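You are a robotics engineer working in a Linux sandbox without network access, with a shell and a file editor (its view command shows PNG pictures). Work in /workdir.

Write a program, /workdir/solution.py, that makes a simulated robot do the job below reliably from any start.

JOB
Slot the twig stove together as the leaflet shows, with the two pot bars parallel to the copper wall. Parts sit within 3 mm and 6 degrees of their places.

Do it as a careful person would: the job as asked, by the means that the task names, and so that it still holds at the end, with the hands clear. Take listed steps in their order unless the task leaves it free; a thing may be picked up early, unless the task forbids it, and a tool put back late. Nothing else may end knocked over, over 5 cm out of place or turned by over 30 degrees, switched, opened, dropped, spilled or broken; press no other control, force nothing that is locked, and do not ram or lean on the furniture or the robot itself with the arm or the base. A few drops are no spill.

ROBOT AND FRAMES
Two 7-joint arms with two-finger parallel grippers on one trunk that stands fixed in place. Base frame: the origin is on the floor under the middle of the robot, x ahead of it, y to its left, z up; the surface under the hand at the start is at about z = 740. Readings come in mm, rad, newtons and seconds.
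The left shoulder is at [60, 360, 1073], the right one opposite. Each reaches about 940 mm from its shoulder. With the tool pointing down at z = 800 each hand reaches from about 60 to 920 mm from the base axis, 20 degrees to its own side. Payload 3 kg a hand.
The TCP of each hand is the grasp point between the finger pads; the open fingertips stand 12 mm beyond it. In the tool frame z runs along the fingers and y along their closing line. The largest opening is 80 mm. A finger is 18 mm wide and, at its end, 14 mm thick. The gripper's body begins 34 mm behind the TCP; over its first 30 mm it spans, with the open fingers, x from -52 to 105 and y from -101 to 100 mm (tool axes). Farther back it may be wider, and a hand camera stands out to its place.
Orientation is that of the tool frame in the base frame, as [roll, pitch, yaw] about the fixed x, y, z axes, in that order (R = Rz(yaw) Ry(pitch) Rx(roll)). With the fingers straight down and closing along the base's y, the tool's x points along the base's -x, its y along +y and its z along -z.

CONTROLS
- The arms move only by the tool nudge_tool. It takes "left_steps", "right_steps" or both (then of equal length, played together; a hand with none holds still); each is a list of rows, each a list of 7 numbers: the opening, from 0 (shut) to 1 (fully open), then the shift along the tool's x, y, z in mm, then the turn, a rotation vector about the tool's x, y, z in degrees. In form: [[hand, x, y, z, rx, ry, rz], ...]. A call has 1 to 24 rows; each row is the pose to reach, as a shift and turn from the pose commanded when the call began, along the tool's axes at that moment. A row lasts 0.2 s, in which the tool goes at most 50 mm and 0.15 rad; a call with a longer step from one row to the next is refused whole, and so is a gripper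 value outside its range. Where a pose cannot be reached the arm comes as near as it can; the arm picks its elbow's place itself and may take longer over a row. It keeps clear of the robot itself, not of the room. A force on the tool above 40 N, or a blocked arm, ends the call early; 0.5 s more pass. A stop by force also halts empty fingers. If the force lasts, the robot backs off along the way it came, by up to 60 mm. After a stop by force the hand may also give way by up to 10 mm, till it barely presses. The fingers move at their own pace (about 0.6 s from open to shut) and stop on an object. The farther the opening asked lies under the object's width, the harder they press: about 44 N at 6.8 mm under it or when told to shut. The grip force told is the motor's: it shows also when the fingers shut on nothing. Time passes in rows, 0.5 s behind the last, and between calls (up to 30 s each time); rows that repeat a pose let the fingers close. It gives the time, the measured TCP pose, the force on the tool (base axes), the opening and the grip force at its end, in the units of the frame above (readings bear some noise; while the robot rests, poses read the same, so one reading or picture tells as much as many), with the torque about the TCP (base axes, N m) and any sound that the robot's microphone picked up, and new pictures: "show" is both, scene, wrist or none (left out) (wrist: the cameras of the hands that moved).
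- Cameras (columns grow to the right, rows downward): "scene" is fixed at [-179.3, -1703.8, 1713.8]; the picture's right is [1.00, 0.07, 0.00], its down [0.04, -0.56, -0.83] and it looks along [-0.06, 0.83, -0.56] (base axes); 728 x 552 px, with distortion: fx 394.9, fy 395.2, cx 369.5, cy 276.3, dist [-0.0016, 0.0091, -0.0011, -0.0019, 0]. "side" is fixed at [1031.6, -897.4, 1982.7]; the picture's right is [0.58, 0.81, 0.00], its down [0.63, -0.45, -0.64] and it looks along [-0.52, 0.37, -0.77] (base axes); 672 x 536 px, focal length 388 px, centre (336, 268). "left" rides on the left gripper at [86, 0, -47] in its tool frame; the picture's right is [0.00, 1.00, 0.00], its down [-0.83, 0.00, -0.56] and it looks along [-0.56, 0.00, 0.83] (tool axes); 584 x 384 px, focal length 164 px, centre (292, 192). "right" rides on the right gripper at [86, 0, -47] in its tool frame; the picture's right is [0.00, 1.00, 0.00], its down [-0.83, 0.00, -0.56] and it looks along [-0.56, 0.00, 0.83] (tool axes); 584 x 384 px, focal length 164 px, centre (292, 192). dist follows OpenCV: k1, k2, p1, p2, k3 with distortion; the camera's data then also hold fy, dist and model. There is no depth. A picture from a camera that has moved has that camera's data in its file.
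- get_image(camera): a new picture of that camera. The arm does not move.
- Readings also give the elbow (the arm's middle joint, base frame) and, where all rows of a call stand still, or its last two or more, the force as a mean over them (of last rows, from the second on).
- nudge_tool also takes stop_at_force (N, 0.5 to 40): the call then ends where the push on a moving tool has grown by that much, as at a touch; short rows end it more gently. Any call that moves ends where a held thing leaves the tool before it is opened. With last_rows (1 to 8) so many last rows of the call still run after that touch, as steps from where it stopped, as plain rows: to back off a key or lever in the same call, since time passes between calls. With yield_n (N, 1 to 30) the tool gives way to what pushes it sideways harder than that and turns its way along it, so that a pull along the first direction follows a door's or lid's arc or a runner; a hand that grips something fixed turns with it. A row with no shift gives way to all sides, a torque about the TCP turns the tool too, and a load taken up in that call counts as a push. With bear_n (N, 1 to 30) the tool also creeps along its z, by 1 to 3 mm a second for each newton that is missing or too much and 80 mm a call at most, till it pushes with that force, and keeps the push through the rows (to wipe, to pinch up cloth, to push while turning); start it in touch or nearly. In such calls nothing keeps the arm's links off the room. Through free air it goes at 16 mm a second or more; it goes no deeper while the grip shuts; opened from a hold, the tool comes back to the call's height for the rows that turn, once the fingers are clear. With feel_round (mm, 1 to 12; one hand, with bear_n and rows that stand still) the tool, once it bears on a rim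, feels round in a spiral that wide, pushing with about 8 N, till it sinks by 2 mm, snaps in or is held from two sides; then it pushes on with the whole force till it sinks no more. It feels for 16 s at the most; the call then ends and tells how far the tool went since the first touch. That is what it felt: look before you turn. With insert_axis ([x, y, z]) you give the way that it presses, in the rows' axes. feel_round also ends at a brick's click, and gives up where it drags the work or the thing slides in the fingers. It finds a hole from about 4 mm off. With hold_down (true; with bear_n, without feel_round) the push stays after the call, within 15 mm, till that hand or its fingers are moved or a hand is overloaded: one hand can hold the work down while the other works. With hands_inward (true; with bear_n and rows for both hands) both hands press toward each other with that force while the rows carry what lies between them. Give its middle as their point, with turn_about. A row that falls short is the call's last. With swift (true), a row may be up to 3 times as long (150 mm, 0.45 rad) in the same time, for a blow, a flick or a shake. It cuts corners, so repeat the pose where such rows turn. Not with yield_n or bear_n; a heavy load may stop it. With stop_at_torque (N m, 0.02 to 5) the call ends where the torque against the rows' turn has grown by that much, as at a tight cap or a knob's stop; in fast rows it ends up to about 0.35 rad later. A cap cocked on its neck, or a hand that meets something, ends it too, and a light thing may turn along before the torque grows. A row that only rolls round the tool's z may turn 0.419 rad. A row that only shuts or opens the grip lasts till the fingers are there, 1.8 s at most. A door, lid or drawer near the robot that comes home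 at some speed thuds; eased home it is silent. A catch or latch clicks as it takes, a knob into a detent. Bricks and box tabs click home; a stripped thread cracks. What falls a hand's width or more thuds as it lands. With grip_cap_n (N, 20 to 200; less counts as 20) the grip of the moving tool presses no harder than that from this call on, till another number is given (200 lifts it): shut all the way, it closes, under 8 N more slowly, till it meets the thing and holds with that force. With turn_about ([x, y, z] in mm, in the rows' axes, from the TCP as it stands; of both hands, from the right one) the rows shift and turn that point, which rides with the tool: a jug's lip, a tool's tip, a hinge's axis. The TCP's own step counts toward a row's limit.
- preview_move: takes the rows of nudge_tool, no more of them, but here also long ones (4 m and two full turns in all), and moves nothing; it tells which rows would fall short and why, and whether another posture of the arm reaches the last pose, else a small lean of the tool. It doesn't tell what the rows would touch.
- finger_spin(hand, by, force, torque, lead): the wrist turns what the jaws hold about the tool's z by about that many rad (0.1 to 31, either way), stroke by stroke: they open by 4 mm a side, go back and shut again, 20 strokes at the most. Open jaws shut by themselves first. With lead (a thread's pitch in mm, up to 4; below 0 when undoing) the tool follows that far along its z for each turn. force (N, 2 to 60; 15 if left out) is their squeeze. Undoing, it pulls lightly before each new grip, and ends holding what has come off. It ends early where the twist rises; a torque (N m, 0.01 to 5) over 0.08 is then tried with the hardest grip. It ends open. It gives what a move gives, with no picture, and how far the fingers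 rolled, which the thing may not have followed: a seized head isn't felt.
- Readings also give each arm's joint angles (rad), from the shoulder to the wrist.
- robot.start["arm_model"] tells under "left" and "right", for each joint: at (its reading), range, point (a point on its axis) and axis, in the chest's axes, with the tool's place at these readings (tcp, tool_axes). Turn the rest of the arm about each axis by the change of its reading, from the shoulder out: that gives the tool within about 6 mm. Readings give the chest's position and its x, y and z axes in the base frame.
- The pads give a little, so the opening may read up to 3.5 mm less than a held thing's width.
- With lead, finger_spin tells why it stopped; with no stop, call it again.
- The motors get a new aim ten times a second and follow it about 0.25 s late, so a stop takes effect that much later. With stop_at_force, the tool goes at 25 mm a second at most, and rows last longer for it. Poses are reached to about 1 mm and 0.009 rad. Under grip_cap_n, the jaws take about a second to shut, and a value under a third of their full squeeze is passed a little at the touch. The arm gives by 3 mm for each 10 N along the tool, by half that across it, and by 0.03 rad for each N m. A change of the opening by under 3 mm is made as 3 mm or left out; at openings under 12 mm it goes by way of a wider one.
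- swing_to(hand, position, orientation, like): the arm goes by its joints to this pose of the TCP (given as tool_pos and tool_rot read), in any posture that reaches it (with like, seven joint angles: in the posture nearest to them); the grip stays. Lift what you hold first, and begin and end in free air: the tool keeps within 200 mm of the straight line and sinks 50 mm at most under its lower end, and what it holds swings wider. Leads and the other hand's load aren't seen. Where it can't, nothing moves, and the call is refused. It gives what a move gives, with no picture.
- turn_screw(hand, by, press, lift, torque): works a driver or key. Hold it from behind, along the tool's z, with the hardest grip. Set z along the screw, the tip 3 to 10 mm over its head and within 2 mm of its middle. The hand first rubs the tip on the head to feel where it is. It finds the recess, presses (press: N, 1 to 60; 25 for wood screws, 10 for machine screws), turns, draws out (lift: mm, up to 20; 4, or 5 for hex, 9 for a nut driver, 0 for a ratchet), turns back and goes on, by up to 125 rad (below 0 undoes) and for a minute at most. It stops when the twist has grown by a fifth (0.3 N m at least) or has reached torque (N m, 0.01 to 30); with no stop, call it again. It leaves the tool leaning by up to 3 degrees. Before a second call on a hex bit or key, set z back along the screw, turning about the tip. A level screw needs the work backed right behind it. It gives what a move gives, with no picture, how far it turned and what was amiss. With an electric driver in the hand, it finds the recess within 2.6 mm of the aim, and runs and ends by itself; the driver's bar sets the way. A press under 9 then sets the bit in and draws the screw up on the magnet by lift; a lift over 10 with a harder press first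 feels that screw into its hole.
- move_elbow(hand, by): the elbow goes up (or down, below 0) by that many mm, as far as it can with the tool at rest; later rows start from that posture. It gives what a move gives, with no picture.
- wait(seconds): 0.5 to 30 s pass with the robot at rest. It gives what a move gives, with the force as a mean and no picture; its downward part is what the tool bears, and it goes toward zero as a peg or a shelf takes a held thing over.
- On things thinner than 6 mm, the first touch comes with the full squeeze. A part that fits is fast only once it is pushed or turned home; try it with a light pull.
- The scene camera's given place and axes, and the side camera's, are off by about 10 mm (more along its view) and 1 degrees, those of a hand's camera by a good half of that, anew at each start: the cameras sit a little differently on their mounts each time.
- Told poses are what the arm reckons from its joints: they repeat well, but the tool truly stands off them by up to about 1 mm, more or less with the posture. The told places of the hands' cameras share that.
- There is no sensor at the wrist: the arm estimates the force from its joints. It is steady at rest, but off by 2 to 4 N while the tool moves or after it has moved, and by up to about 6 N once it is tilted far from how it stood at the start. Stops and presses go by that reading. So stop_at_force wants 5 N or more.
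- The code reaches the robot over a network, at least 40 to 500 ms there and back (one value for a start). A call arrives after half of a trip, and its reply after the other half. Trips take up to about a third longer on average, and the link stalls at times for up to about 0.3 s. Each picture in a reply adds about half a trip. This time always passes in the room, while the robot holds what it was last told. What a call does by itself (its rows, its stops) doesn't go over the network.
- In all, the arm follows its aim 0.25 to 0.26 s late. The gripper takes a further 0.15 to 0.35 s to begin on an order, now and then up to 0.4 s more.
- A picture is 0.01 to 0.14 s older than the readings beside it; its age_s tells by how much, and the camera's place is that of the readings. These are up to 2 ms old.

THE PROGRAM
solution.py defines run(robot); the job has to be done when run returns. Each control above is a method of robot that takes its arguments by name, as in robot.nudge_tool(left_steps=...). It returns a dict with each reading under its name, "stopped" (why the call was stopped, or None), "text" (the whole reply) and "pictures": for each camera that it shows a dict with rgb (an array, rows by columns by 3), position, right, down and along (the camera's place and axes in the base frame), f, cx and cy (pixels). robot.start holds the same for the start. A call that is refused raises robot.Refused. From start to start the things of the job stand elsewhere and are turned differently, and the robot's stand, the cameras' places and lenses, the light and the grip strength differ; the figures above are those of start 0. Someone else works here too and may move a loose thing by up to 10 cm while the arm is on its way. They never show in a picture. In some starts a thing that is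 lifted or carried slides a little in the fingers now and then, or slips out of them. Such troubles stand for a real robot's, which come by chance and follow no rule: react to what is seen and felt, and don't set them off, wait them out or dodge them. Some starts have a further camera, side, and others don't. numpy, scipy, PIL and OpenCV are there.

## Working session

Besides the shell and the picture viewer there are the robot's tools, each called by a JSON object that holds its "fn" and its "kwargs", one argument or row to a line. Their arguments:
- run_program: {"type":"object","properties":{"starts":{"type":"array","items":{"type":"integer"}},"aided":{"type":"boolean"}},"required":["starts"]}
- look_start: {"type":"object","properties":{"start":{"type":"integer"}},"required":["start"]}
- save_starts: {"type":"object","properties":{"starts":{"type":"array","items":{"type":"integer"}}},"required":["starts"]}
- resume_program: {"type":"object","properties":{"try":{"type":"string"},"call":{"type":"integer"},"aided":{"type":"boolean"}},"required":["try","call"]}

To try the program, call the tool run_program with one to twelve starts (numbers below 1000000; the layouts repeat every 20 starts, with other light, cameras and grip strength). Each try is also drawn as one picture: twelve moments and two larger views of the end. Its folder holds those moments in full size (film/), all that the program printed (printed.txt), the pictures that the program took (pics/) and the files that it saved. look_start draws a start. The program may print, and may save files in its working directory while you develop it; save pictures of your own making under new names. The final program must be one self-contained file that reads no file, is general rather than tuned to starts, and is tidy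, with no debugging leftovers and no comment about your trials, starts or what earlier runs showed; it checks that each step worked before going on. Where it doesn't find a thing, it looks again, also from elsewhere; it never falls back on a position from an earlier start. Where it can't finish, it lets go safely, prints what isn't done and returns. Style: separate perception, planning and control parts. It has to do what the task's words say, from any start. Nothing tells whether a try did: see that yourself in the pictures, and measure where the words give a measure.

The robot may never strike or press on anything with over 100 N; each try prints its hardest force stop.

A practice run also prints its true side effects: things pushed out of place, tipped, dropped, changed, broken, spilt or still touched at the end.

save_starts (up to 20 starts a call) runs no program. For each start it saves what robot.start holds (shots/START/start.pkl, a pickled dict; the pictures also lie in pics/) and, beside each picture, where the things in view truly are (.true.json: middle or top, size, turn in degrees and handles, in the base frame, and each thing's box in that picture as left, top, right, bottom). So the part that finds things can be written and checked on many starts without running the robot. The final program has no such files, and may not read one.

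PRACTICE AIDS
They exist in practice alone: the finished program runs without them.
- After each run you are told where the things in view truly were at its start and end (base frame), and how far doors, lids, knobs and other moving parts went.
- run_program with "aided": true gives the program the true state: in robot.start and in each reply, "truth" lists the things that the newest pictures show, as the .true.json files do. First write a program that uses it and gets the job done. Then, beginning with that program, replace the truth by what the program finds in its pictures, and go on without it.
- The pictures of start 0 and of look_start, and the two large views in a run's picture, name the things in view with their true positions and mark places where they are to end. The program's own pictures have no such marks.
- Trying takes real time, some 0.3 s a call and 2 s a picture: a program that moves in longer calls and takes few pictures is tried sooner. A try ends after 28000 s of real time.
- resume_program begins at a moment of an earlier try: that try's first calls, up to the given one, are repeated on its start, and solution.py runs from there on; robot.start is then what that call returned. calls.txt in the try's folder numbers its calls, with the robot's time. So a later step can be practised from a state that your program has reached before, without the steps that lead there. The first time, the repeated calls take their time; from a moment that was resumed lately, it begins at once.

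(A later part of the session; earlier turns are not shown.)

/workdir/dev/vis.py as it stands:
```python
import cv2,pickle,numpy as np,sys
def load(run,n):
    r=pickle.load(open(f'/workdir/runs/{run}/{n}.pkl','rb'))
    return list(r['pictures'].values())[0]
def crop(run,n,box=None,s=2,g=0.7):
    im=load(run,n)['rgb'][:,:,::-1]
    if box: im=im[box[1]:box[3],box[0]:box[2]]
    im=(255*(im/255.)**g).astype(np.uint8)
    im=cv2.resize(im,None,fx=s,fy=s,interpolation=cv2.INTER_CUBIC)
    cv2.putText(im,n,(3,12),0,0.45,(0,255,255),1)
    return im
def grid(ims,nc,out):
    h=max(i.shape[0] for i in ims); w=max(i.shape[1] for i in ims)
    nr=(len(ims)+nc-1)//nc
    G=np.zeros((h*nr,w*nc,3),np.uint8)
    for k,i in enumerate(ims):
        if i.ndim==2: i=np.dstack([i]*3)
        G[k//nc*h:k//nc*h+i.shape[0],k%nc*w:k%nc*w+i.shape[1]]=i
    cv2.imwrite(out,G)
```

View /workdir/tmp/a.png

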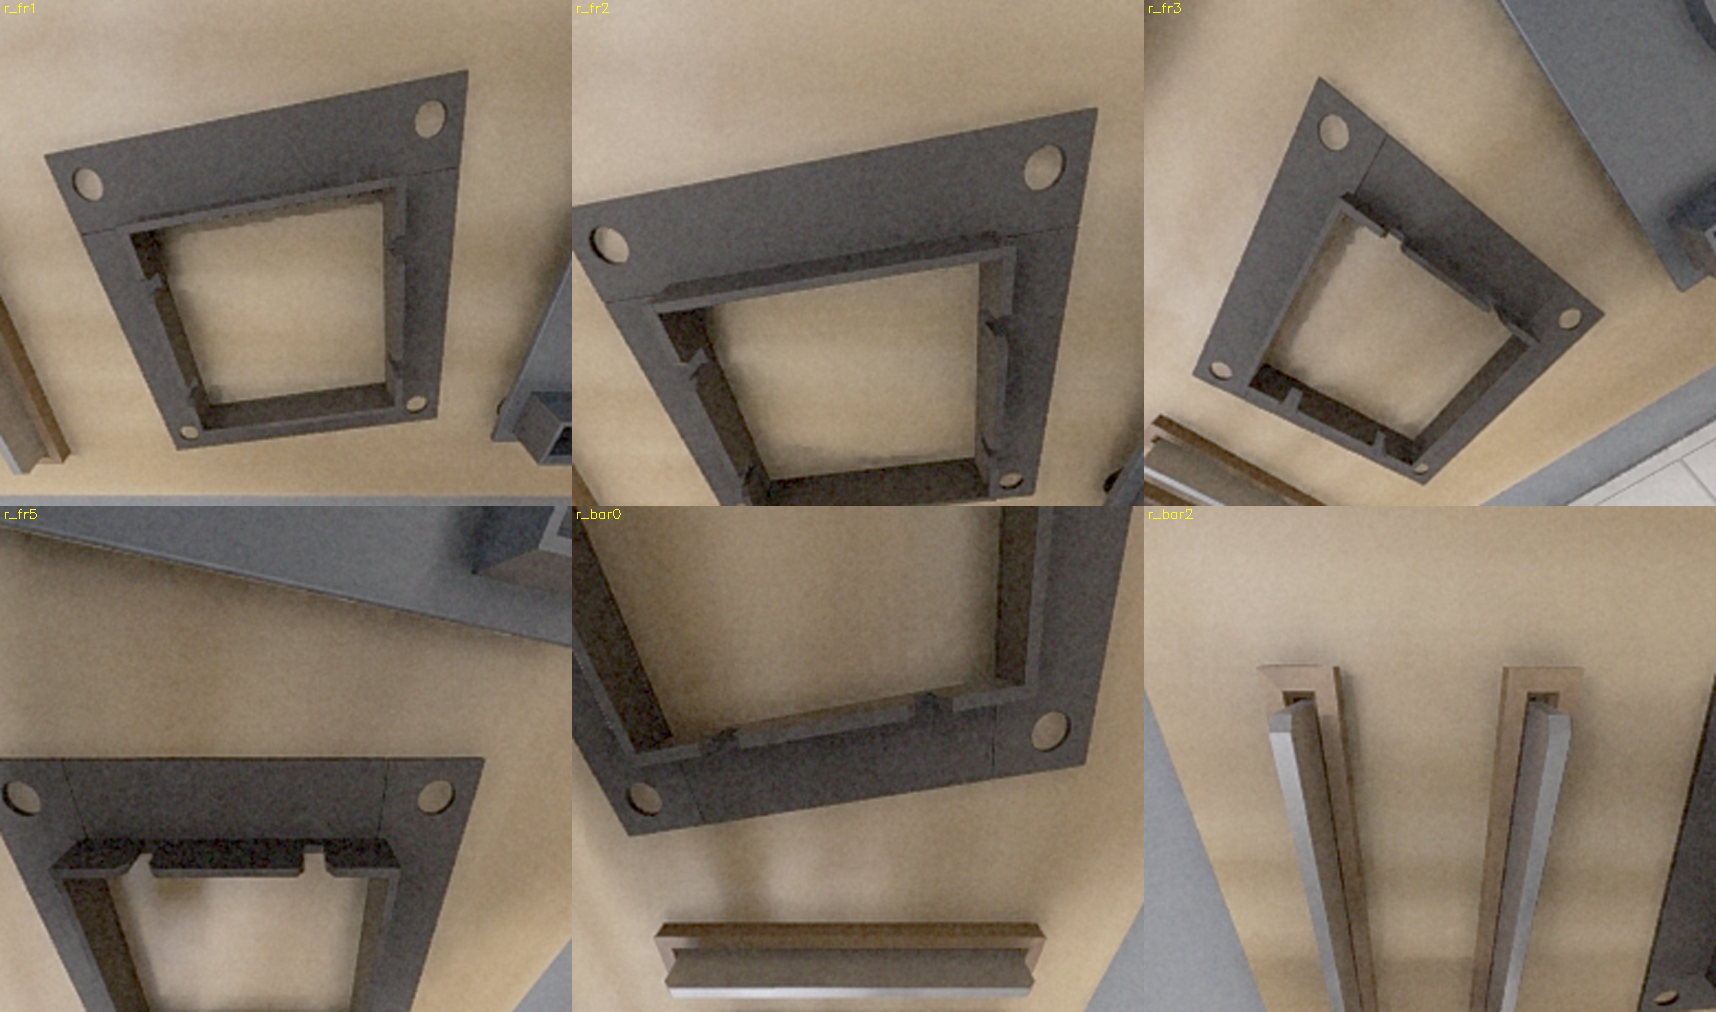

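View /workdir/tmp/b.png

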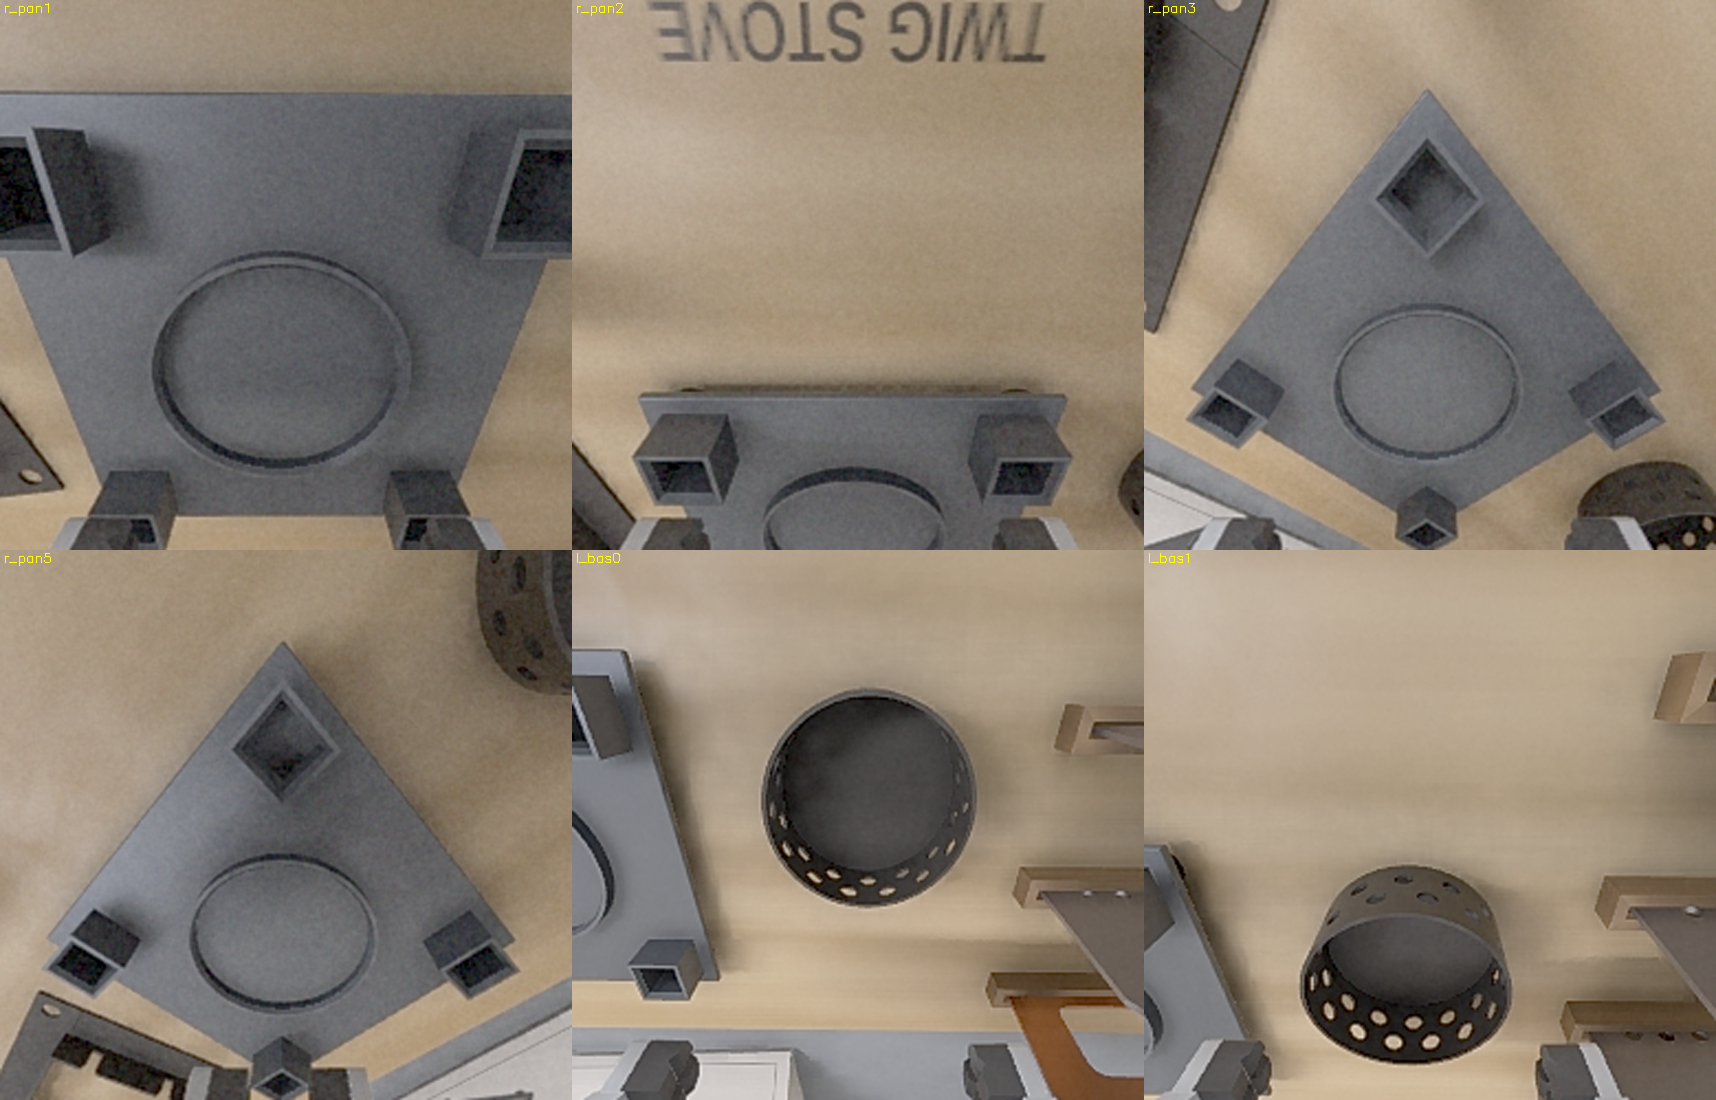

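View /workdir/tmp/c.png

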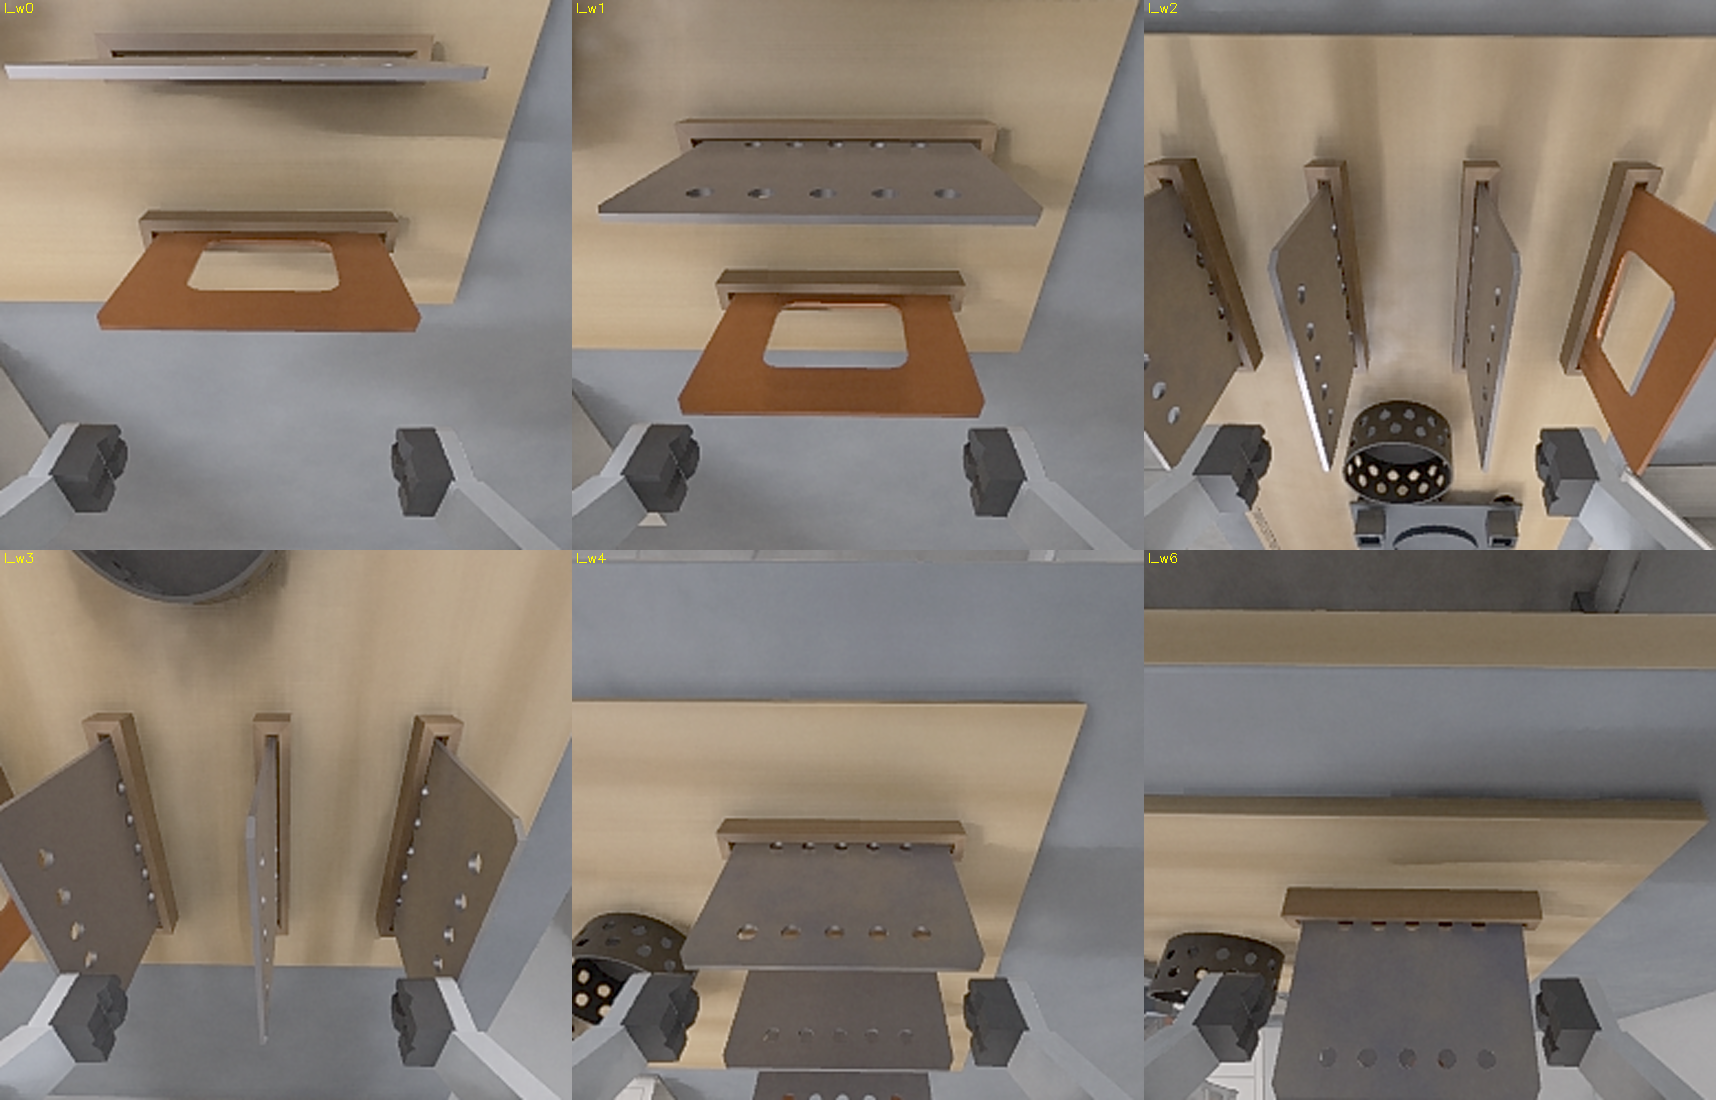

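```bash
cd /workdir/dev; cat > chk.py <<'E'
import pickle,glob,numpy as np
from scipy.spatial.transform import Rotation as Rot
np.set_printoptions(precision=3,suppress=True,linewidth=160)
for side in ['left','right']:
  A=[]
  for f in sorted(glob.glob(f'../runs/003_start6/{side[0]}_*.pkl')):
    r=pickle.load(open(f,'rb')); p=r['pictures'][side]; s=r['state']
    R=Rot.from_euler('xyz',s[side+'_tool_rot']).as_matrix(); t=np.array(s[side+'_tool_pos'])
    C=np.c_[p['right'],p['down'],p['along']]
    A.append(np.r_[R.T@(p['position']-t),(R.T@C).T.ravel()])
  A=np.array(A); print(side,A.mean(0),A.std(0),sep='\n')
for s in range(0,20,3):
  d=pickle.load(open(f'../shots/{s}/start.pkl','rb'))
  for side in ['left','right']:
    p=d['pictures'][side]
    R=Rot.from_euler('xyz',d[side+'_tool_rot']).as_matrix(); t=np.array(d[side+'_tool_pos'])
    C=np.c_[p['right'],p['down'],p['along']]
    print(s,side,np.r_[R.T@(p['position']-t),(R.T@C).T.ravel()])
print(r['truth'])
print(r['state'].keys())
E
python3 chk.py; python3 -c "
from vis import *
r='003_start6'
grid([crop(r,'r_post0',(257,60,327,130),8,0.7),crop(r,'r_post5',(257,195,327,265),8,0.6),crop(r,'r_pan3',(257,55,327,125),8,0.5),crop(r,'r_fr5',(275,145,345,215),8,0.5),crop(r,'r_post0',(352,245,422,315),8,0.5),crop(r,'r_pan6',(257,245,327,315),8,0.5)],3,'../tmp/a.png')"
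```

```text
left
[ 85.457   0.684 -46.924  -0.      1.     -0.001  -0.826  -0.001  -0.563  -0.563   0.001   0.826]
[0.471 0.385 0.169 0.    0.    0.001 0.    0.001 0.001 0.001 0.001 0.   ]
right
[ 86.152  -0.303 -47.457  -0.001   1.     -0.     -0.826  -0.001  -0.563  -0.563  -0.      0.826]
[0.372 0.328 0.109 0.001 0.    0.001 0.    0.001 0.001 0.001 0.001 0.   ]
0 left [ 85.     -0.763 -47.1     0.002   1.     -0.001  -0.827   0.002  -0.563  -0.562   0.002   0.827]
0 right [ 86.199   0.509 -47.3     0.001   1.     -0.001  -0.827   0.     -0.562  -0.562   0.001   0.827]
3 left [ 85.5     0.563 -47.1     0.001   1.      0.     -0.827   0.001  -0.563  -0.563   0.001   0.827]
3 right [ 86.3    -0.366 -47.6     0.002   1.     -0.001  -0.827   0.001  -0.562  -0.562   0.002   0.827]
6 left [ 85.095   0.737 -46.83   -0.      1.     -0.001  -0.826  -0.001  -0.564  -0.564   0.001   0.826]
6 right [ 86.053  -0.221 -47.486  -0.001   1.      0.001  -0.826  -0.001  -0.563  -0.563  -0.001   0.826]
9 left [ 86.9    -0.484 -47.1     0.002   1.      0.001  -0.827   0.003  -0.563  -0.563   0.      0.827]
9 right [ 85.401  -0.392 -47.4     0.002   1.      0.001  -0.827   0.002  -0.563  -0.563   0.      0.827]
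12 left [ 85.401  -0.836 -46.901   0.001   1.      0.     -0.826   0.001  -0.563  -0.563   0.      0.826]
12 right [ 85.7     0.425 -47.399   0.001   1.     -0.     -0.827   0.001  -0.563  -0.563   0.001   0.827]
15 left [ 86.1    -0.646 -47.1    -0.      1.      0.001  -0.827   0.     -0.563  -0.563  -0.001   0.827]
15 right [ 85.199   0.508 -47.2    -0.001   1.      0.001  -0.827  -0.     -0.562  -0.562  -0.001   0.827]
18 left [ 85.301   0.922 -46.901   0.001   1.     -0.001  -0.827   0.001  -0.563  -0.562   0.001   0.827]
18 right [ 86.206  -0.482 -47.372  -0.      1.     -0.     -0.828  -0.     -0.561  -0.561   0.      0.828]
[{'name': 'black fire basket', 'centre': [628.0, 181.0, 766.0], 'size': [72.0, 72.0, 34.0], 'yaw': -102.0, 'tilt': 0, 'foot_top_z': [749.0, 783.0]}, {'name': 'grooved corner post', 'centre': [534.0, -105.0, 805.0], 'size': [16.0, 16.0, 112.0], 'yaw': -90.0, 'tilt': 0, 'foot_top_z': [749.0, 861.0]}, {'name': 'grooved corner post', 'centre': [534.0, -165.0, 805.0], 'size': [16.0, 16.0, 112.0], 'yaw': -90.0, 'tilt': 0, 'foot_top_z': [749.0, 861.0]}, {'name': 'grooved corner post', 'centre': [534.0, -225.0, 805.0], 'size': [16.0, 16.0, 112.0], 'yaw': -90.0, 'tilt': 0, 'foot_top_z': [749.0, 861.0]}, {'name': 'grooved corner post', 'centre': [534.0, -285.0, 805.0], 'size': [16.0, 16.0, 112.0], 'yaw': -90.0, 'tilt': 0, 'foot_top_z': [749.0, 861.0]}, {'name': 'vented stove wall', 'centre': [540.0, 310.0, 790.0], 'size': [99.0, 2.0, 81.0], 'yaw': -90.0, 'tilt': 2, 'foot_top_z': [749.0, 830.0]}, {'name': 'vented stove wall', 'centre': [605.0, 310.0, 790.0], 'size': [99.0, 2.0, 81.0], 'yaw': -90.0, 'tilt': 2, 'foot_top_z': [749.0, 830.0]}, {'name': 'vented stove wall', 'centre': [670.0, 310.0, 790.0], 'size': [99.0, 2.0, 81.0], 'yaw': -90.0, 'tilt': 2, 'foot_top_z':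 [749.0, 830.0]}, {'name': 'copper feed wall', 'centre': [734.0, 310.0, 790.0], 'size': [99.0, 2.0, 81.0], 'yaw': -90.0, 'tilt': 0, 'foot_top_z': [749.0, 830.0]}, {'name': 'black top frame', 'centre': [667.0, -139.0, 758.0], 'size': [128.0, 128.0, 19.0], 'yaw': -81.0, 'tilt': 0, 'foot_top_z': [749.0, 768.0]}, {'name': 'pot bar', 'centre': [679.0, -255.0, 761.0], 'size': [116.0, 4.0, 24.0], 'yaw': 0.0, 'tilt': 0, 'foot_top_z': [749.0, 773.0]}, {'name': 'pot bar', 'centre': [679.0, -310.0, 761.0], 'size': [116.0, 4.0, 24.0], 'yaw': 0.0, 'tilt': 0, 'foot_top_z': [749.0, 773.0]}, {'name': 'square ash pan', 'centre': [654.0, 30.0, 765.0], 'size': [144.0, 144.0, 32.0], 'yaw': -90.0, 'tilt': 0, 'foot_top_z': [749.0, 781.0]}, {'name': 'twig stove board', 'centre': [629.0, 30.0, 751.0], 'size': [760.0, 300.0, 23.0], 'yaw': -90.0, 'tilt': 0, 'foot_top_z': [740.0, 763.0]}, {'name': 'twig stove leaflet', 'centre': [914.0, -75.0, 873.0], 'size': [420.0, 193.0, 265.0], 'yaw': -87.0, 'tilt': 0, 'foot_top_z': [740.0, 1005.0]}]
dict_keys(['stopped', 'text', 'time_s', 'left_tool_pos', 'left_tool_rot', 'left_contact_force', 'left_mean force', 'left_moment', 'left_width', 'left_gripper_force', 'left_joint angles', 'left_elbow', 'right_tool_pos', 'right_tool_rot', 'right_contact_force', 'right_mean force', 'right_moment', 'right_width', 'right_gripper_force', 'right_joint angles', 'right_elbow', "right joints allow a turn about the tool's z of", 'chest position', 'chest axes', 'truth', 'pictures'])
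```

View /workdir/tmp/a.png

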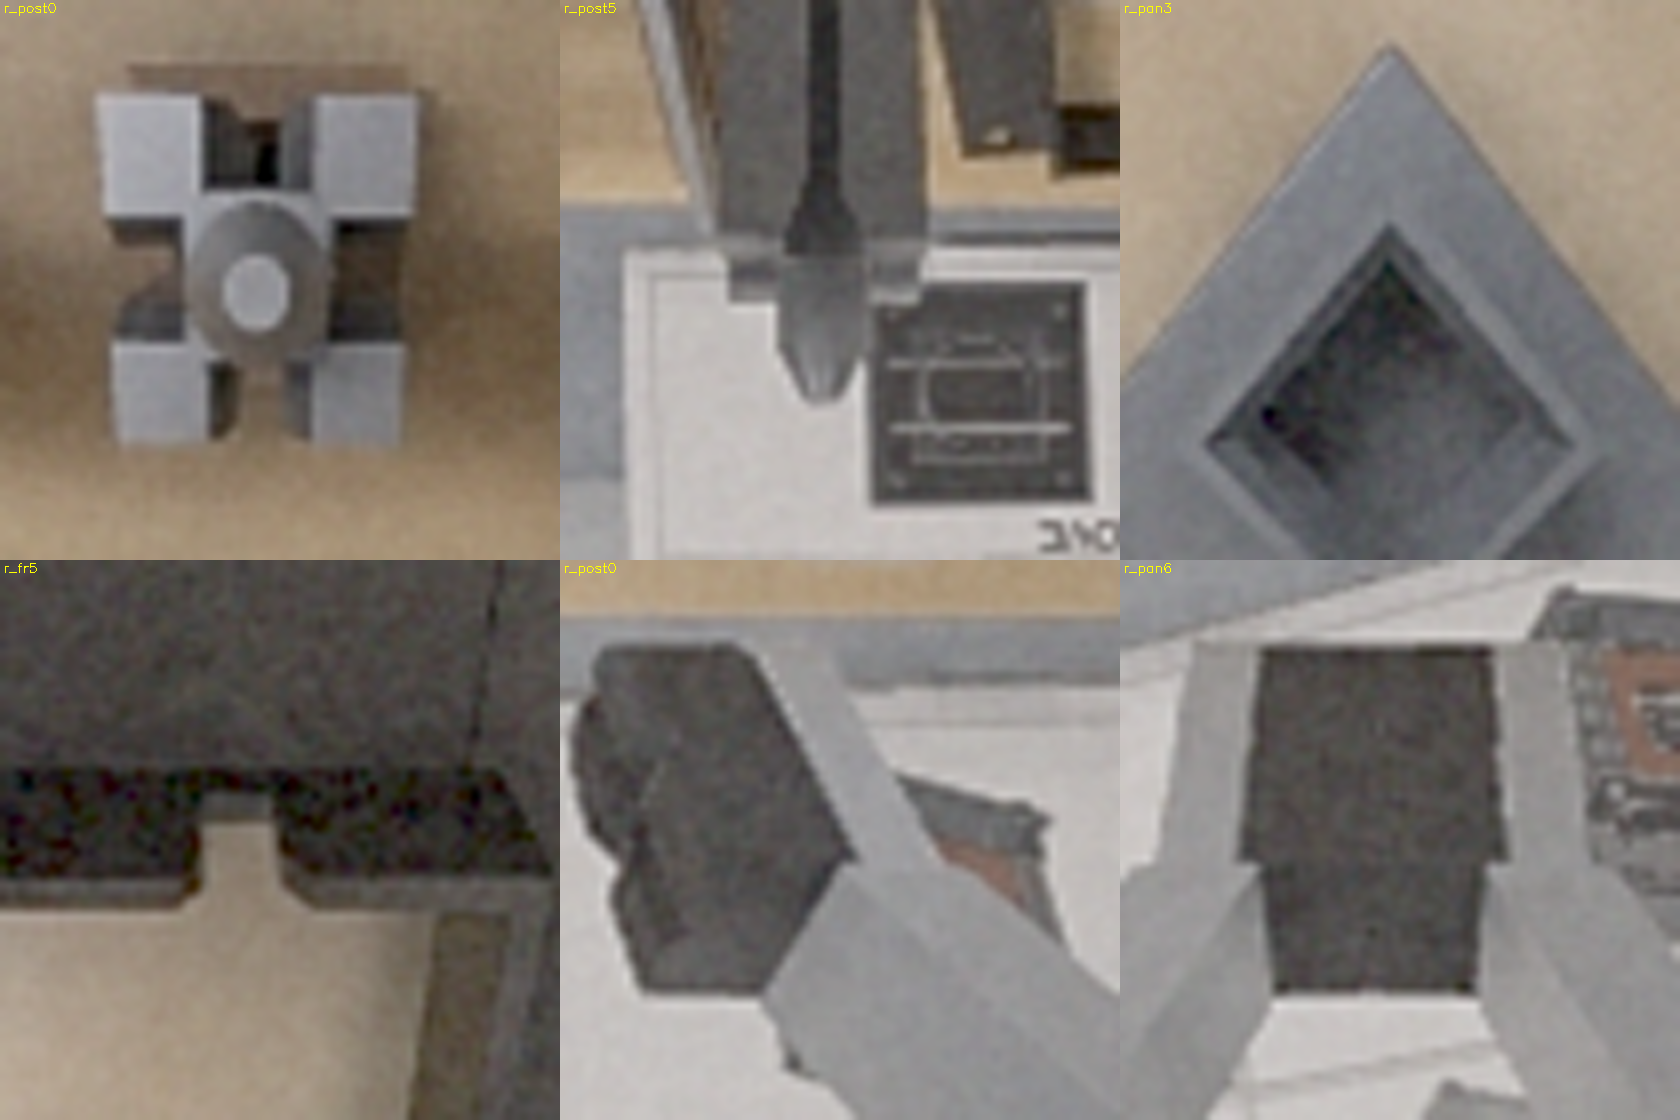

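```bash
cd /workdir/dev; cat > meas.py <<'E'
import pickle,glob,numpy as np,cv2,os,sys,time
from scipy.spatial.transform import Rotation as Rot
from scipy.ndimage import map_coordinates
import scipy.sparse as sp
np.set_printoptions(precision=3,suppress=True,linewidth=170)
def pose(p=(0,0,0),rv=(0,0,0)):
    T=np.eye(4); T[:3,:3]=Rot.from_rotvec(rv,degrees=True).as_matrix(); T[:3,3]=p; return T
def ap(T,P): return P@T[:3,:3].T+T[:3,3]
class Sh:
    def __init__(s): s.P=[];s.D=[];s.B=[]
    def seg(s,a,b,n):
        a=np.array(a,float);b=np.array(b,float); t=(np.arange(n)+.75)/(n+.5)
        s.P.append(a+t[:,None]*(b-a)); s.D.append(np.tile((b-a)/np.linalg.norm(b-a),(n,1)))
    def rect(s,c,hx,hy,z,nx,ny=None):
        ny=nx if ny is None else ny
        for k in(-1,1):
            if nx: s.seg((c[0]-hx,c[1]+k*hy,z),(c[0]+hx,c[1]+k*hy,z),nx)
            if ny: s.seg((c[0]+k*hx,c[1]-hy,z),(c[0]+k*hx,c[1]+hy,z),ny)
    def vert(s,c,hx,hy,z0,z1,n):
        for i in(-1,1):
            for j in(-1,1): s.seg((c[0]+i*hx,c[1]+j*hy,z0),(c[0]+i*hx,c[1]+j*hy,z1),n)
    def circ(s,c,r,n,ax=2):
        a=np.arange(n)*2*np.pi/n; u,v=np.eye(3)[[i for i in range(3) if i!=ax]]
        s.P.append(np.array(c)+r*(np.outer(np.cos(a),u)+np.outer(np.sin(a),v))); s.D.append(-np.outer(np.sin(a),u)+np.outer(np.cos(a),v))
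    def box(s,c,hx,hy,z0,z1,yaw=0): s.B.append((pose((c[0],c[1],(z0+z1)/2),(0,0,yaw)),np.array([hx,hy,(z1-z0)/2])))
    def tube(s,c,ox,oy,ix,iy,z0,z1):
        for k in(-1,1):
            s.box((c[0]+k*(ox+ix)/2,c[1]),(ox-ix)/2,oy,z0,z1); s.box((c[0],c[1]+k*(oy+iy)/2),ox,(oy-iy)/2,z0,z1)
    def ring(s,ro,ri,z0,z1,n=24):
        for k in range(n):
            a=2*np.pi*k/n; r=(ro+ri)/2
            s.box((r*np.cos(a),r*np.sin(a)),(ro-ri)/2-.2,r*np.pi/n+.3,z0,z1,np.degrees(a))
Q=dict(bx=150,by=380,
 pa=72,pz=12,pp=53.5,so=10.6,si=9.6,sz=32,ro=39,ri=37,rz=17,
 ph=8,pt=101,pg=1.3,pm=3,pin=1.7,ptop=112,
 fa=64,ft=3,fp=53.5,fr=4.5,co=43,ci=40,cz=19,nx=22,nw=2.8,nz=9,
 wh=49.5,wt=1,wz=81,vh=15,vz=66,vr=3,cw=25,cz0=18,cz1=63,
 bl=58,bt=2,bz=24, ko=36,ki=34,kz=34,
 hpo=14,hpz=14,hwx=7,hwy=55,hwz=14,hbx=63,hby=7,hbz=10)
def pan(q):
    s=Sh(); s.rect((0,0),q['pa'],q['pa'],q['pz'],24); s.box((0,0),q['pa'],q['pa'],q['pz']-4,q['pz'])
    for i in(-1,1):
        for j in(-1,1):
            c=(i*q['pp'],j*q['pp'])
            s.rect(c,q['so'],q['so'],q['sz'],5); s.rect(c,q['si'],q['si'],q['sz'],5); s.rect(c,q['so'],q['so'],q['pz'],5); s.vert(c,q['so'],q['so'],q['pz'],q['sz'],4)
            s.tube(c,q['so'],q['so'],q['si'],q['si'],q['pz'],q['sz'])
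    for r in('ro','ri'):
        for z in('pz','rz'): s.circ((0,0,q[z]),q[r],40)
    s.ring(q['ro'],q['ri'],q['pz'],q['rz']); return s
def post(q):
    s=Sh(); h=q['ph']; s.vert((0,0),h,h,6,q['pt'],18); s.box((0,0),h,h,0,q['pt']); s.box((0,0),3.3,3.3,q['pt'],q['ptop']-3)
    for k in range(4):
        T=pose(rv=(0,0,90*k))
        for j in(-1,1):
            s.seg(*ap(T,np.array([(h,j*q['pg'],6),(h,j*q['pg'],92)])),8)
            s.seg(*ap(T,np.array([(h,j*q['pm'],q['pt']),(h,j*h,q['pt'])])),2)
            s.seg(*ap(T,np.array([(h,j*q['pm'],q['pt']),(4,j*q['pm'],q['pt'])])),1)
    s.circ((0,0,q['ptop']),q['pin'],8); return s
def frame(q):
    s=Sh(); s.rect((0,0),q['fa'],q['fa'],q['ft'],20); s.rect((0,0),q['fa'],q['fa'],0,20); s.tube((0,0),q['fa'],q['fa'],q['ci'],q['ci'],0,q['ft'])
    s.rect((0,0),q['ci'],q['ci'],0,14); s.rect((0,0),q['co'],q['co'],q['ft'],10)
    s.tube((0,0),q['co'],q['co'],q['ci'],q['ci'],0,q['nz']); m=(q['co']+q['ci'])/2; t=(q['co']-q['ci'])/2
    for i in(-1,1):
        s.box((0,i*m),q['co'],t,0,q['cz']); s.box((i*m,0),t,q['nx']-q['nw'],0,q['cz'])
        for r in('co','ci'):
            s.seg((-q[r],i*q[r],q['cz']),(q[r],i*q[r],q['cz']),14); s.seg((i*q[r],-q['nx']+5,q['cz']),(i*q[r],q['nx']-5,q['cz']),7)
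        for j in(-1,1):
            s.circ((i*q['fp'],j*q['fp'],q['ft']),q['fr'],12)
            a=q['nx']+q['nw']; s.box((i*m,j*(a+q['co'])/2),t,(q['co']-a)/2,0,q['cz'])
            for r in('co','ci'):
                s.seg((i*q[r],j*q['nx']-1.5,q['nz']),(i*q[r],j*q['nx']+1.5,q['nz']),2)
                for k in(-1,1): s.seg((i*q[r],j*q['nx']+k*q['nw'],q['nz']),(i*q[r],j*q['nx']+k*q['nw'],q['cz']-3),3)
    return s
def plate(hx,hy,z,nx,nz):
    s=Sh(); s.box((0,0),hx,hy,0,z); s.rect((0,0),hx-4,hy,z,nx,0); s.vert((0,0),hx,hy,4,z-4,nz); return s
def wall(q):
    s=plate(q['wh'],q['wt'],q['wz'],16,14)
    for k in range(-2,3):
        for j in(-1,1): s.circ((k*q['vh'],j*q['wt'],q['vz']),q['vr'],8,1)
    return s
def copper(q):
    s=plate(q['wh'],q['wt'],q['wz'],16,14)
    for j in(-1,1):
        for z in('cz0','cz1'): s.seg((-18,j*q['wt'],q[z]),(18,j*q['wt'],q[z]),7)
        for k in(-1,1): s.seg((k*q['cw'],j*q['wt'],27),(k*q['cw'],j*q['wt'],54),6)
    return s
def bar(q): return plate(q['bl'],q['bt'],q['bz'],20,4)
def basket(q):
    s=Sh(); s.circ((0,0,q['kz']),q['ko'],48); s.circ((0,0,q['kz']),q['ki'],48); s.circ((0,0,0),q['ko'],48); s.ring(q['ko'],q['ki'],0,q['kz'])
    for a in(0,30,60): s.box((0,0),25,25,0,2,a)
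    return s
def board(q):
    s=Sh(); s.rect((0,0),q['bx'],q['by'],0,20,50)
    H=[((-95,-135-60*k),q['hpo'],q['hpo'],q['hpz'],4,4) for k in range(4)]+[((-90+65*k,280),q['hwx'],q['hwy'],q['hwz'],2,12) for k in range(4)]+[((50,-285-55*k),q['hbx'],q['hby'],q['hbz'],12,2) for k in range(2)]
    for c,hx,hy,z,nx,ny in H:
        s.box(c,hx,hy,0,z); s.rect(c,hx,hy,0,nx,ny); s.rect(c,hx,hy,z,nx,ny); s.vert(c,hx,hy,0,z,2)
    return s
def hidden(c,P,boxes):
    hid=np.zeros(len(P),bool)
    for T,h in boxes:
        o=(c-T[:3,3])@T[:3,:3]; d=(P-c)@T[:3,:3]; d=np.where(abs(d)<1e-9,1e-9,d); hh=h-.15
        a=(-hh-o)/d; b=(hh-o)/d
        t0=np.minimum(a,b).max(1); t1=np.maximum(a,b).min(1)
        hid|=(t0<t1)&(t0<1)&(t1>0)
    return hid
def proj(C,K,P):
    X=(P-C[:3,3])@C[:3,:3]; u=X[:,:2]/np.maximum(X[:,2:],1); u=u*(1+K[3]*1e-3*(u**2).sum(1,keepdims=True))
    return u*K[0]+K[1:3],X[:,2]
def search(img,uv,nr,rng):
    ts=np.arange(-rng-1,rng+1.01,.25); tg=nr[:,::-1]*[1,-1]; prof=0
    for o in(-1,0,1):
        G=(uv+o*tg)[:,None]+ts[None,:,None]*nr[:,None]
        prof=prof+cv2.remap(img,G[...,0].astype('f4'),G[...,1].astype('f4'),cv2.INTER_CUBIC)/3
    g=np.linalg.norm(prof[:,4:]-prof[:,:-4],axis=2)/1.73; ts=ts[2:-2]
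    pk=(g[:,1:-1]>=g[:,:-2])&(g[:,1:-1]>g[:,2:])
    sc=np.where(pk,g[:,1:-1]*np.exp(-.5*(ts[1:-1]/rng*1.5)**2),0); k=sc.argmax(1)+1; i=np.arange(len(k))
    a,b,c=g[i,k-1],g[i,k],g[i,k+1]
    return ts[k]+.125*(a-c)/np.minimum(a-2*b+c,-1e-6),np.where(sc.max(1)>0,b,0)
class Prob:
    def __init__(s,views,objs,q):
        s.views=views; s.objs=objs; s.q=dict(q); s.K=np.array([163.9,291.5,191.5,0.])
    def world(s,q=None):
        q=q or s.q; P=[];D=[];B=[];I=[]; cache={}
        for k,o in enumerate(s.objs):
            if o['f'] not in cache: cache[o['f']]=o['f'](q)
            sh=cache[o['f']]; T=o['T']; p=np.vstack(sh.P)
            P.append(ap(T,p)); D.append(np.vstack(sh.D)@T[:3,:3].T); B+=[(T@b,h) for b,h in sh.B]; I+=[k]*len(p)
        return np.vstack(P),np.vstack(D),B,np.array(I)
    def match(s,rng,sep=2.0):
        from scipy.spatial import cKDTree
        P,D,B,I=s.world()
        for v in s.views:
            C=v['C']; uv,z=proj(C,s.K,P)
            ok=(z>30)&(z<330)&(uv[:,0]>8)&(uv[:,0]<576)&(uv[:,1]>8)&(uv[:,1]<v.get('vmax',247))
            i=np.where(ok)[0]; i=i[~hidden(C[:3,3],P[i],B)]
            uv=uv[i]; t=proj(C,s.K,P[i]+.1*D[i])[0]-uv; L=np.linalg.norm(t,axis=1); t/=L[:,None]; n=t[:,::-1]*[1,-1]
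            amb=np.zeros(len(i),bool)
            pr=cKDTree(uv).query_pairs(7,output_type='ndarray'); a,b=pr.T; dn=abs(((uv[a]-uv[b])*(n[a]+n[b]*np.sign((n[a]*n[b]).sum(1))[:,None])/2).sum(1))
            bad=(abs((n[a]*n[b]).sum(1))>.95)&(dn>.25)&(dn<sep); amb[a[bad]]=True; amb[b[bad]]=True
            d,g=search(v['img'],uv,n,rng); k=(g>4)&(L*10*z[i]/164>.35)
            if rng<3: k&=~amb
            v['all']=uv; v['m']=(i[k],(uv+d[:,None]*n)[k],n[k],1/np.sqrt(.15**2+(2/g[k])**2))
    def step(s,free=(),freeK=(),c=2.,cprior=(10,2)):
        P,D,B,I=s.world(); dP={}
        for k in free:
            q=dict(s.q); q[k]+=.01; dP[k]=(s.world(q)[0]-P)/.01
        nv=len(s.views); no=len(s.objs); N=6*nv+6*no+len(free)+len(freeK); H=np.zeros((N,N)); g=np.zeros(N); rs=[]
        for a,v in enumerate(s.views):
            i,m,n,w=v['m']; C=v['C']; p=P[i]; uv=proj(C,s.K,p)[0]; r=((uv-m)*n).sum(1)
            G=np.stack([((proj(C,s.K,p+.01*e)[0]-uv)*n).sum(1)/.01 for e in np.eye(3)],1)
            J=np.zeros((len(i),N)); J[:,6*a:6*a+3]=-G; J[:,6*a+3:6*a+6]=-np.cross(p-C[:3,3],G)*np.pi/180
            for k,o in enumerate(s.objs):
                mk=I[i]==k; b=6*nv+6*k; J[mk,b:b+3]=G[mk]; J[mk,b+3:b+6]=np.cross(p[mk]-o['T'][:3,3],G[mk])*np.pi/180
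            for j,k in enumerate(free): J[:,6*nv+6*no+j]=(G*dP[k][i]).sum(1)
            for j,k in enumerate(freeK):
                K=s.K.copy(); K[k]+=.01; J[:,N-len(freeK)+j]=((proj(C,K,p)[0]-uv)*n).sum(1)/.01
            W=w**2/(1+(r*w/c)**2); H+=J.T@(J*W[:,None]); g+=J.T@(W*r); rs.append(r); v['r']=r
        lam=np.r_[np.tile(np.repeat(1/np.array(cprior,float)**2,3),nv),np.concatenate([1/np.array(o['s'],float)**2 for o in s.objs]),np.full(len(free),1.),np.full(len(freeK),1.)]
        x=-np.linalg.solve(H+np.diag(lam),g)
        def upd(T,d):
            T=T.copy(); T[:3,:3]=Rot.from_rotvec(d[3:],degrees=True).as_matrix()@T[:3,:3]; T[:3,3]+=d[:3]; return T
        for a,v in enumerate(s.views): v['C']=upd(v['C'],x[6*a:6*a+6])
        for k,o in enumerate(s.objs): o['T']=upd(o['T'],x[6*nv+6*k:6*nv+6*k+6])
        for j,k in enumerate(free): s.q[k]+=x[6*nv+6*no+j]
        for j,k in enumerate(freeK): s.K[k]+=x[N-len(freeK)+j]
        r=np.concatenate(rs); return len(r),np.median(abs(r))
    def draw(s,v,box=(0,0,584,384),sc=3):
        im=cv2.resize((255*(v['rgb'][box[1]:box[3],box[0]:box[2],::-1]/255)**.6).astype('u1'),None,fx=sc,fy=sc,interpolation=cv2.INTER_CUBIC)
        for u in v['all']:
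            x,y=np.round((u-box[:2]+.5)*sc-.5).astype(int)
            cv2.circle(im,(int(x),int(y)),1,(0,255,0),-1)
        return im
def loadviews(pat):
    V=[]
    for f in sorted(glob.glob(pat)):
        r=pickle.load(open(f,'rb')); side,p=list(r['pictures'].items())[0]; st=r['state']
        C=np.eye(4); C[:3,:3]=Rot.from_matrix(np.c_[p['right'],p['down'],p['along']]).as_matrix(); C[:3,3]=p['position']
        T=np.eye(4); T[:3,:3]=Rot.from_euler('xyz',st[side+'_tool_rot']).as_matrix(); T[:3,3]=st[side+'_tool_pos']
        V.append(dict(name=os.path.basename(f)[:-4],side=side,C=C,C0=C.copy(),T=T,rgb=p['rgb'],img=cv2.GaussianBlur(p['rgb'].astype('f4'),(0,0),.6),w=st[side+'_width'],j=st[side+'_joint angles']))
    return V
if __name__=='__main__':
    V=loadviews('../runs/003_start6/*.pkl'); e=1e-4; FL=[1,1,e,e,e,1]; TL=[1,1,e,1,1,1]
    O=[dict(f=board,T=pose((629,30,749)),s=FL),dict(f=pan,T=pose((654,30,749)),s=[e]*6),dict(f=frame,T=pose((667,-139,749),(0,0,-81)),s=FL),dict(f=basket,T=pose((628,181,749)),s=[1,1,e,e,e,e])]
    O+=[dict(f=post,T=pose((534,-105-60*k,749)),s=FL) for k in range(4)]
    O+=[dict(f=wall,T=pose((539+65*k,310,749),(0,2,0))@pose(rv=(0,0,-90)),s=TL) for k in range(3)]+[dict(f=copper,T=pose((734,310,749),(0,0,-90)),s=TL)]
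    O+=[dict(f=bar,T=pose((679,-255-55*k,749)),s=FL) for k in range(2)]
    p=Prob(V,O,Q)
    for rng,c,fr in [(8,12,0),(6,8,0),(4,6,0),(3,4,1),(2.5,3,1),(2,2,1),(1.5,2,2),(1.5,1.5,2)]:
        p.match(rng)
        for _ in range(3): o=p.step(list(Q) if fr else (),(0,1,2,3) if fr>1 else (),c)
        print(rng,o,flush=True)
    print({k:round(float(v),2) for k,v in p.q.items()},p.K)
    for o in O: print(o['f'].__name__,o['T'][:3,3],Rot.from_matrix(o['T'][:3,:3]).as_euler('xyz',degrees=True))
    p.match(1.5)
    pickle.dump((p.q,p.K,[(o['f'].__name__,o['T']) for o in O],[{k:v[k] for k in('name','side','C','C0','T','w','j')} for v in V]),open('fit003.pkl','wb'))
    from vis import grid
    N={v['name']:v for v in V}
    grid([p.draw(N[n],(150,30,440,260),3) for n in['r_pan1','r_fr3','r_post6','l_w1']],2,'../tmp/a.png')
E
time python3 meas.py
```

```text
8 (23879, np.float64(1.9013663039260995))
6 (24929, np.float64(1.1114603182539595))
4 (24743, np.float64(0.7546087109050131))
3 (24331, np.float64(0.4661698215179579))
2.5 (14564, np.float64(0.2636856302532018))
2 (15194, np.float64(0.20987935692248127))
1.5 (15472, np.float64(0.1893764820173407))
1.5 (15525, np.float64(0.18008499764008176))
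{'bx': 149.48, 'by': 379.31, 'pa': 72.02, 'pz': 11.13, 'pp': 54.05, 'so': 11.21, 'si': 9.71, 'sz': 31.76, 'ro': 39.08, 'ri': 37.22, 'rz': 16.7, 'ph': 7.73, 'pt': 100.87, 'pg': 1.39, 'pm': 2.46, 'pin': 2.48, 'ptop': 111.07, 'fa': 64.02, 'ft': 1.96, 'fp': 53.89, 'fr': 4.2, 'co': 42.45, 'ci': 40.09, 'cz': 18.51, 'nx': 22.01, 'nw': 2.69, 'nz': 6.47, 'wh': 49.43, 'wt': 0.46, 'wz': 81.19, 'vh': 15.22, 'vz': 66.51, 'vr': 2.42, 'cw': 26.4, 'cz0': 19.67, 'cz1': 59.65, 'bl': 59.01, 'bt': 2.13, 'bz': 23.95, 'ko': 35.0, 'ki': 34.99, 'kz': 34.02, 'hpo': 14.8, 'hpz': 13.85, 'hwx': 6.99, 'hwy': 56.89, 'hwz': 13.97, 'hbx': 65.36, 'hby': 8.21, 'hbz': 7.77} [163.523 291.296 191.5    -0.289]
board [628.703  29.853 749.   ] [ 0.001 -0.     0.008]
pan [654.  30. 749.] [-0.001  0.     0.   ]
frame [ 666.922 -139.223  749.   ] [ -0.     -0.    -80.494]
basket [628.305 181.417 749.   ] [-0. -0.  0.]
post [ 528.184 -103.098  749.   ] [-0.   -0.    1.84]
post [ 530.976 -161.276  749.   ] [ 0.    -0.    -6.029]
post [ 529.495 -224.144  749.   ] [-0.     0.     5.796]
post [ 531.166 -283.21   749.   ] [ 0.    -0.     1.517]
wall [538.937 310.108 749.   ] [ -1.16   -0.08  -91.025]
wall [603.078 317.393 749.   ] [ -1.228   1.482 -92.645]
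wall [668.874 309.723 749.   ] [ -0.83   -0.459 -89.948]
copper [732.594 310.111 749.   ] [ -2.05   -0.508 -90.099]
bar [ 677.694 -255.066  749.   ] [ 0.    -0.     0.035]
bar [ 677.659 -309.99   749.   ] [ 0.    -0.     0.048]
real	0m15.573s
user	0m20.303s
sys	0m0.340s
```

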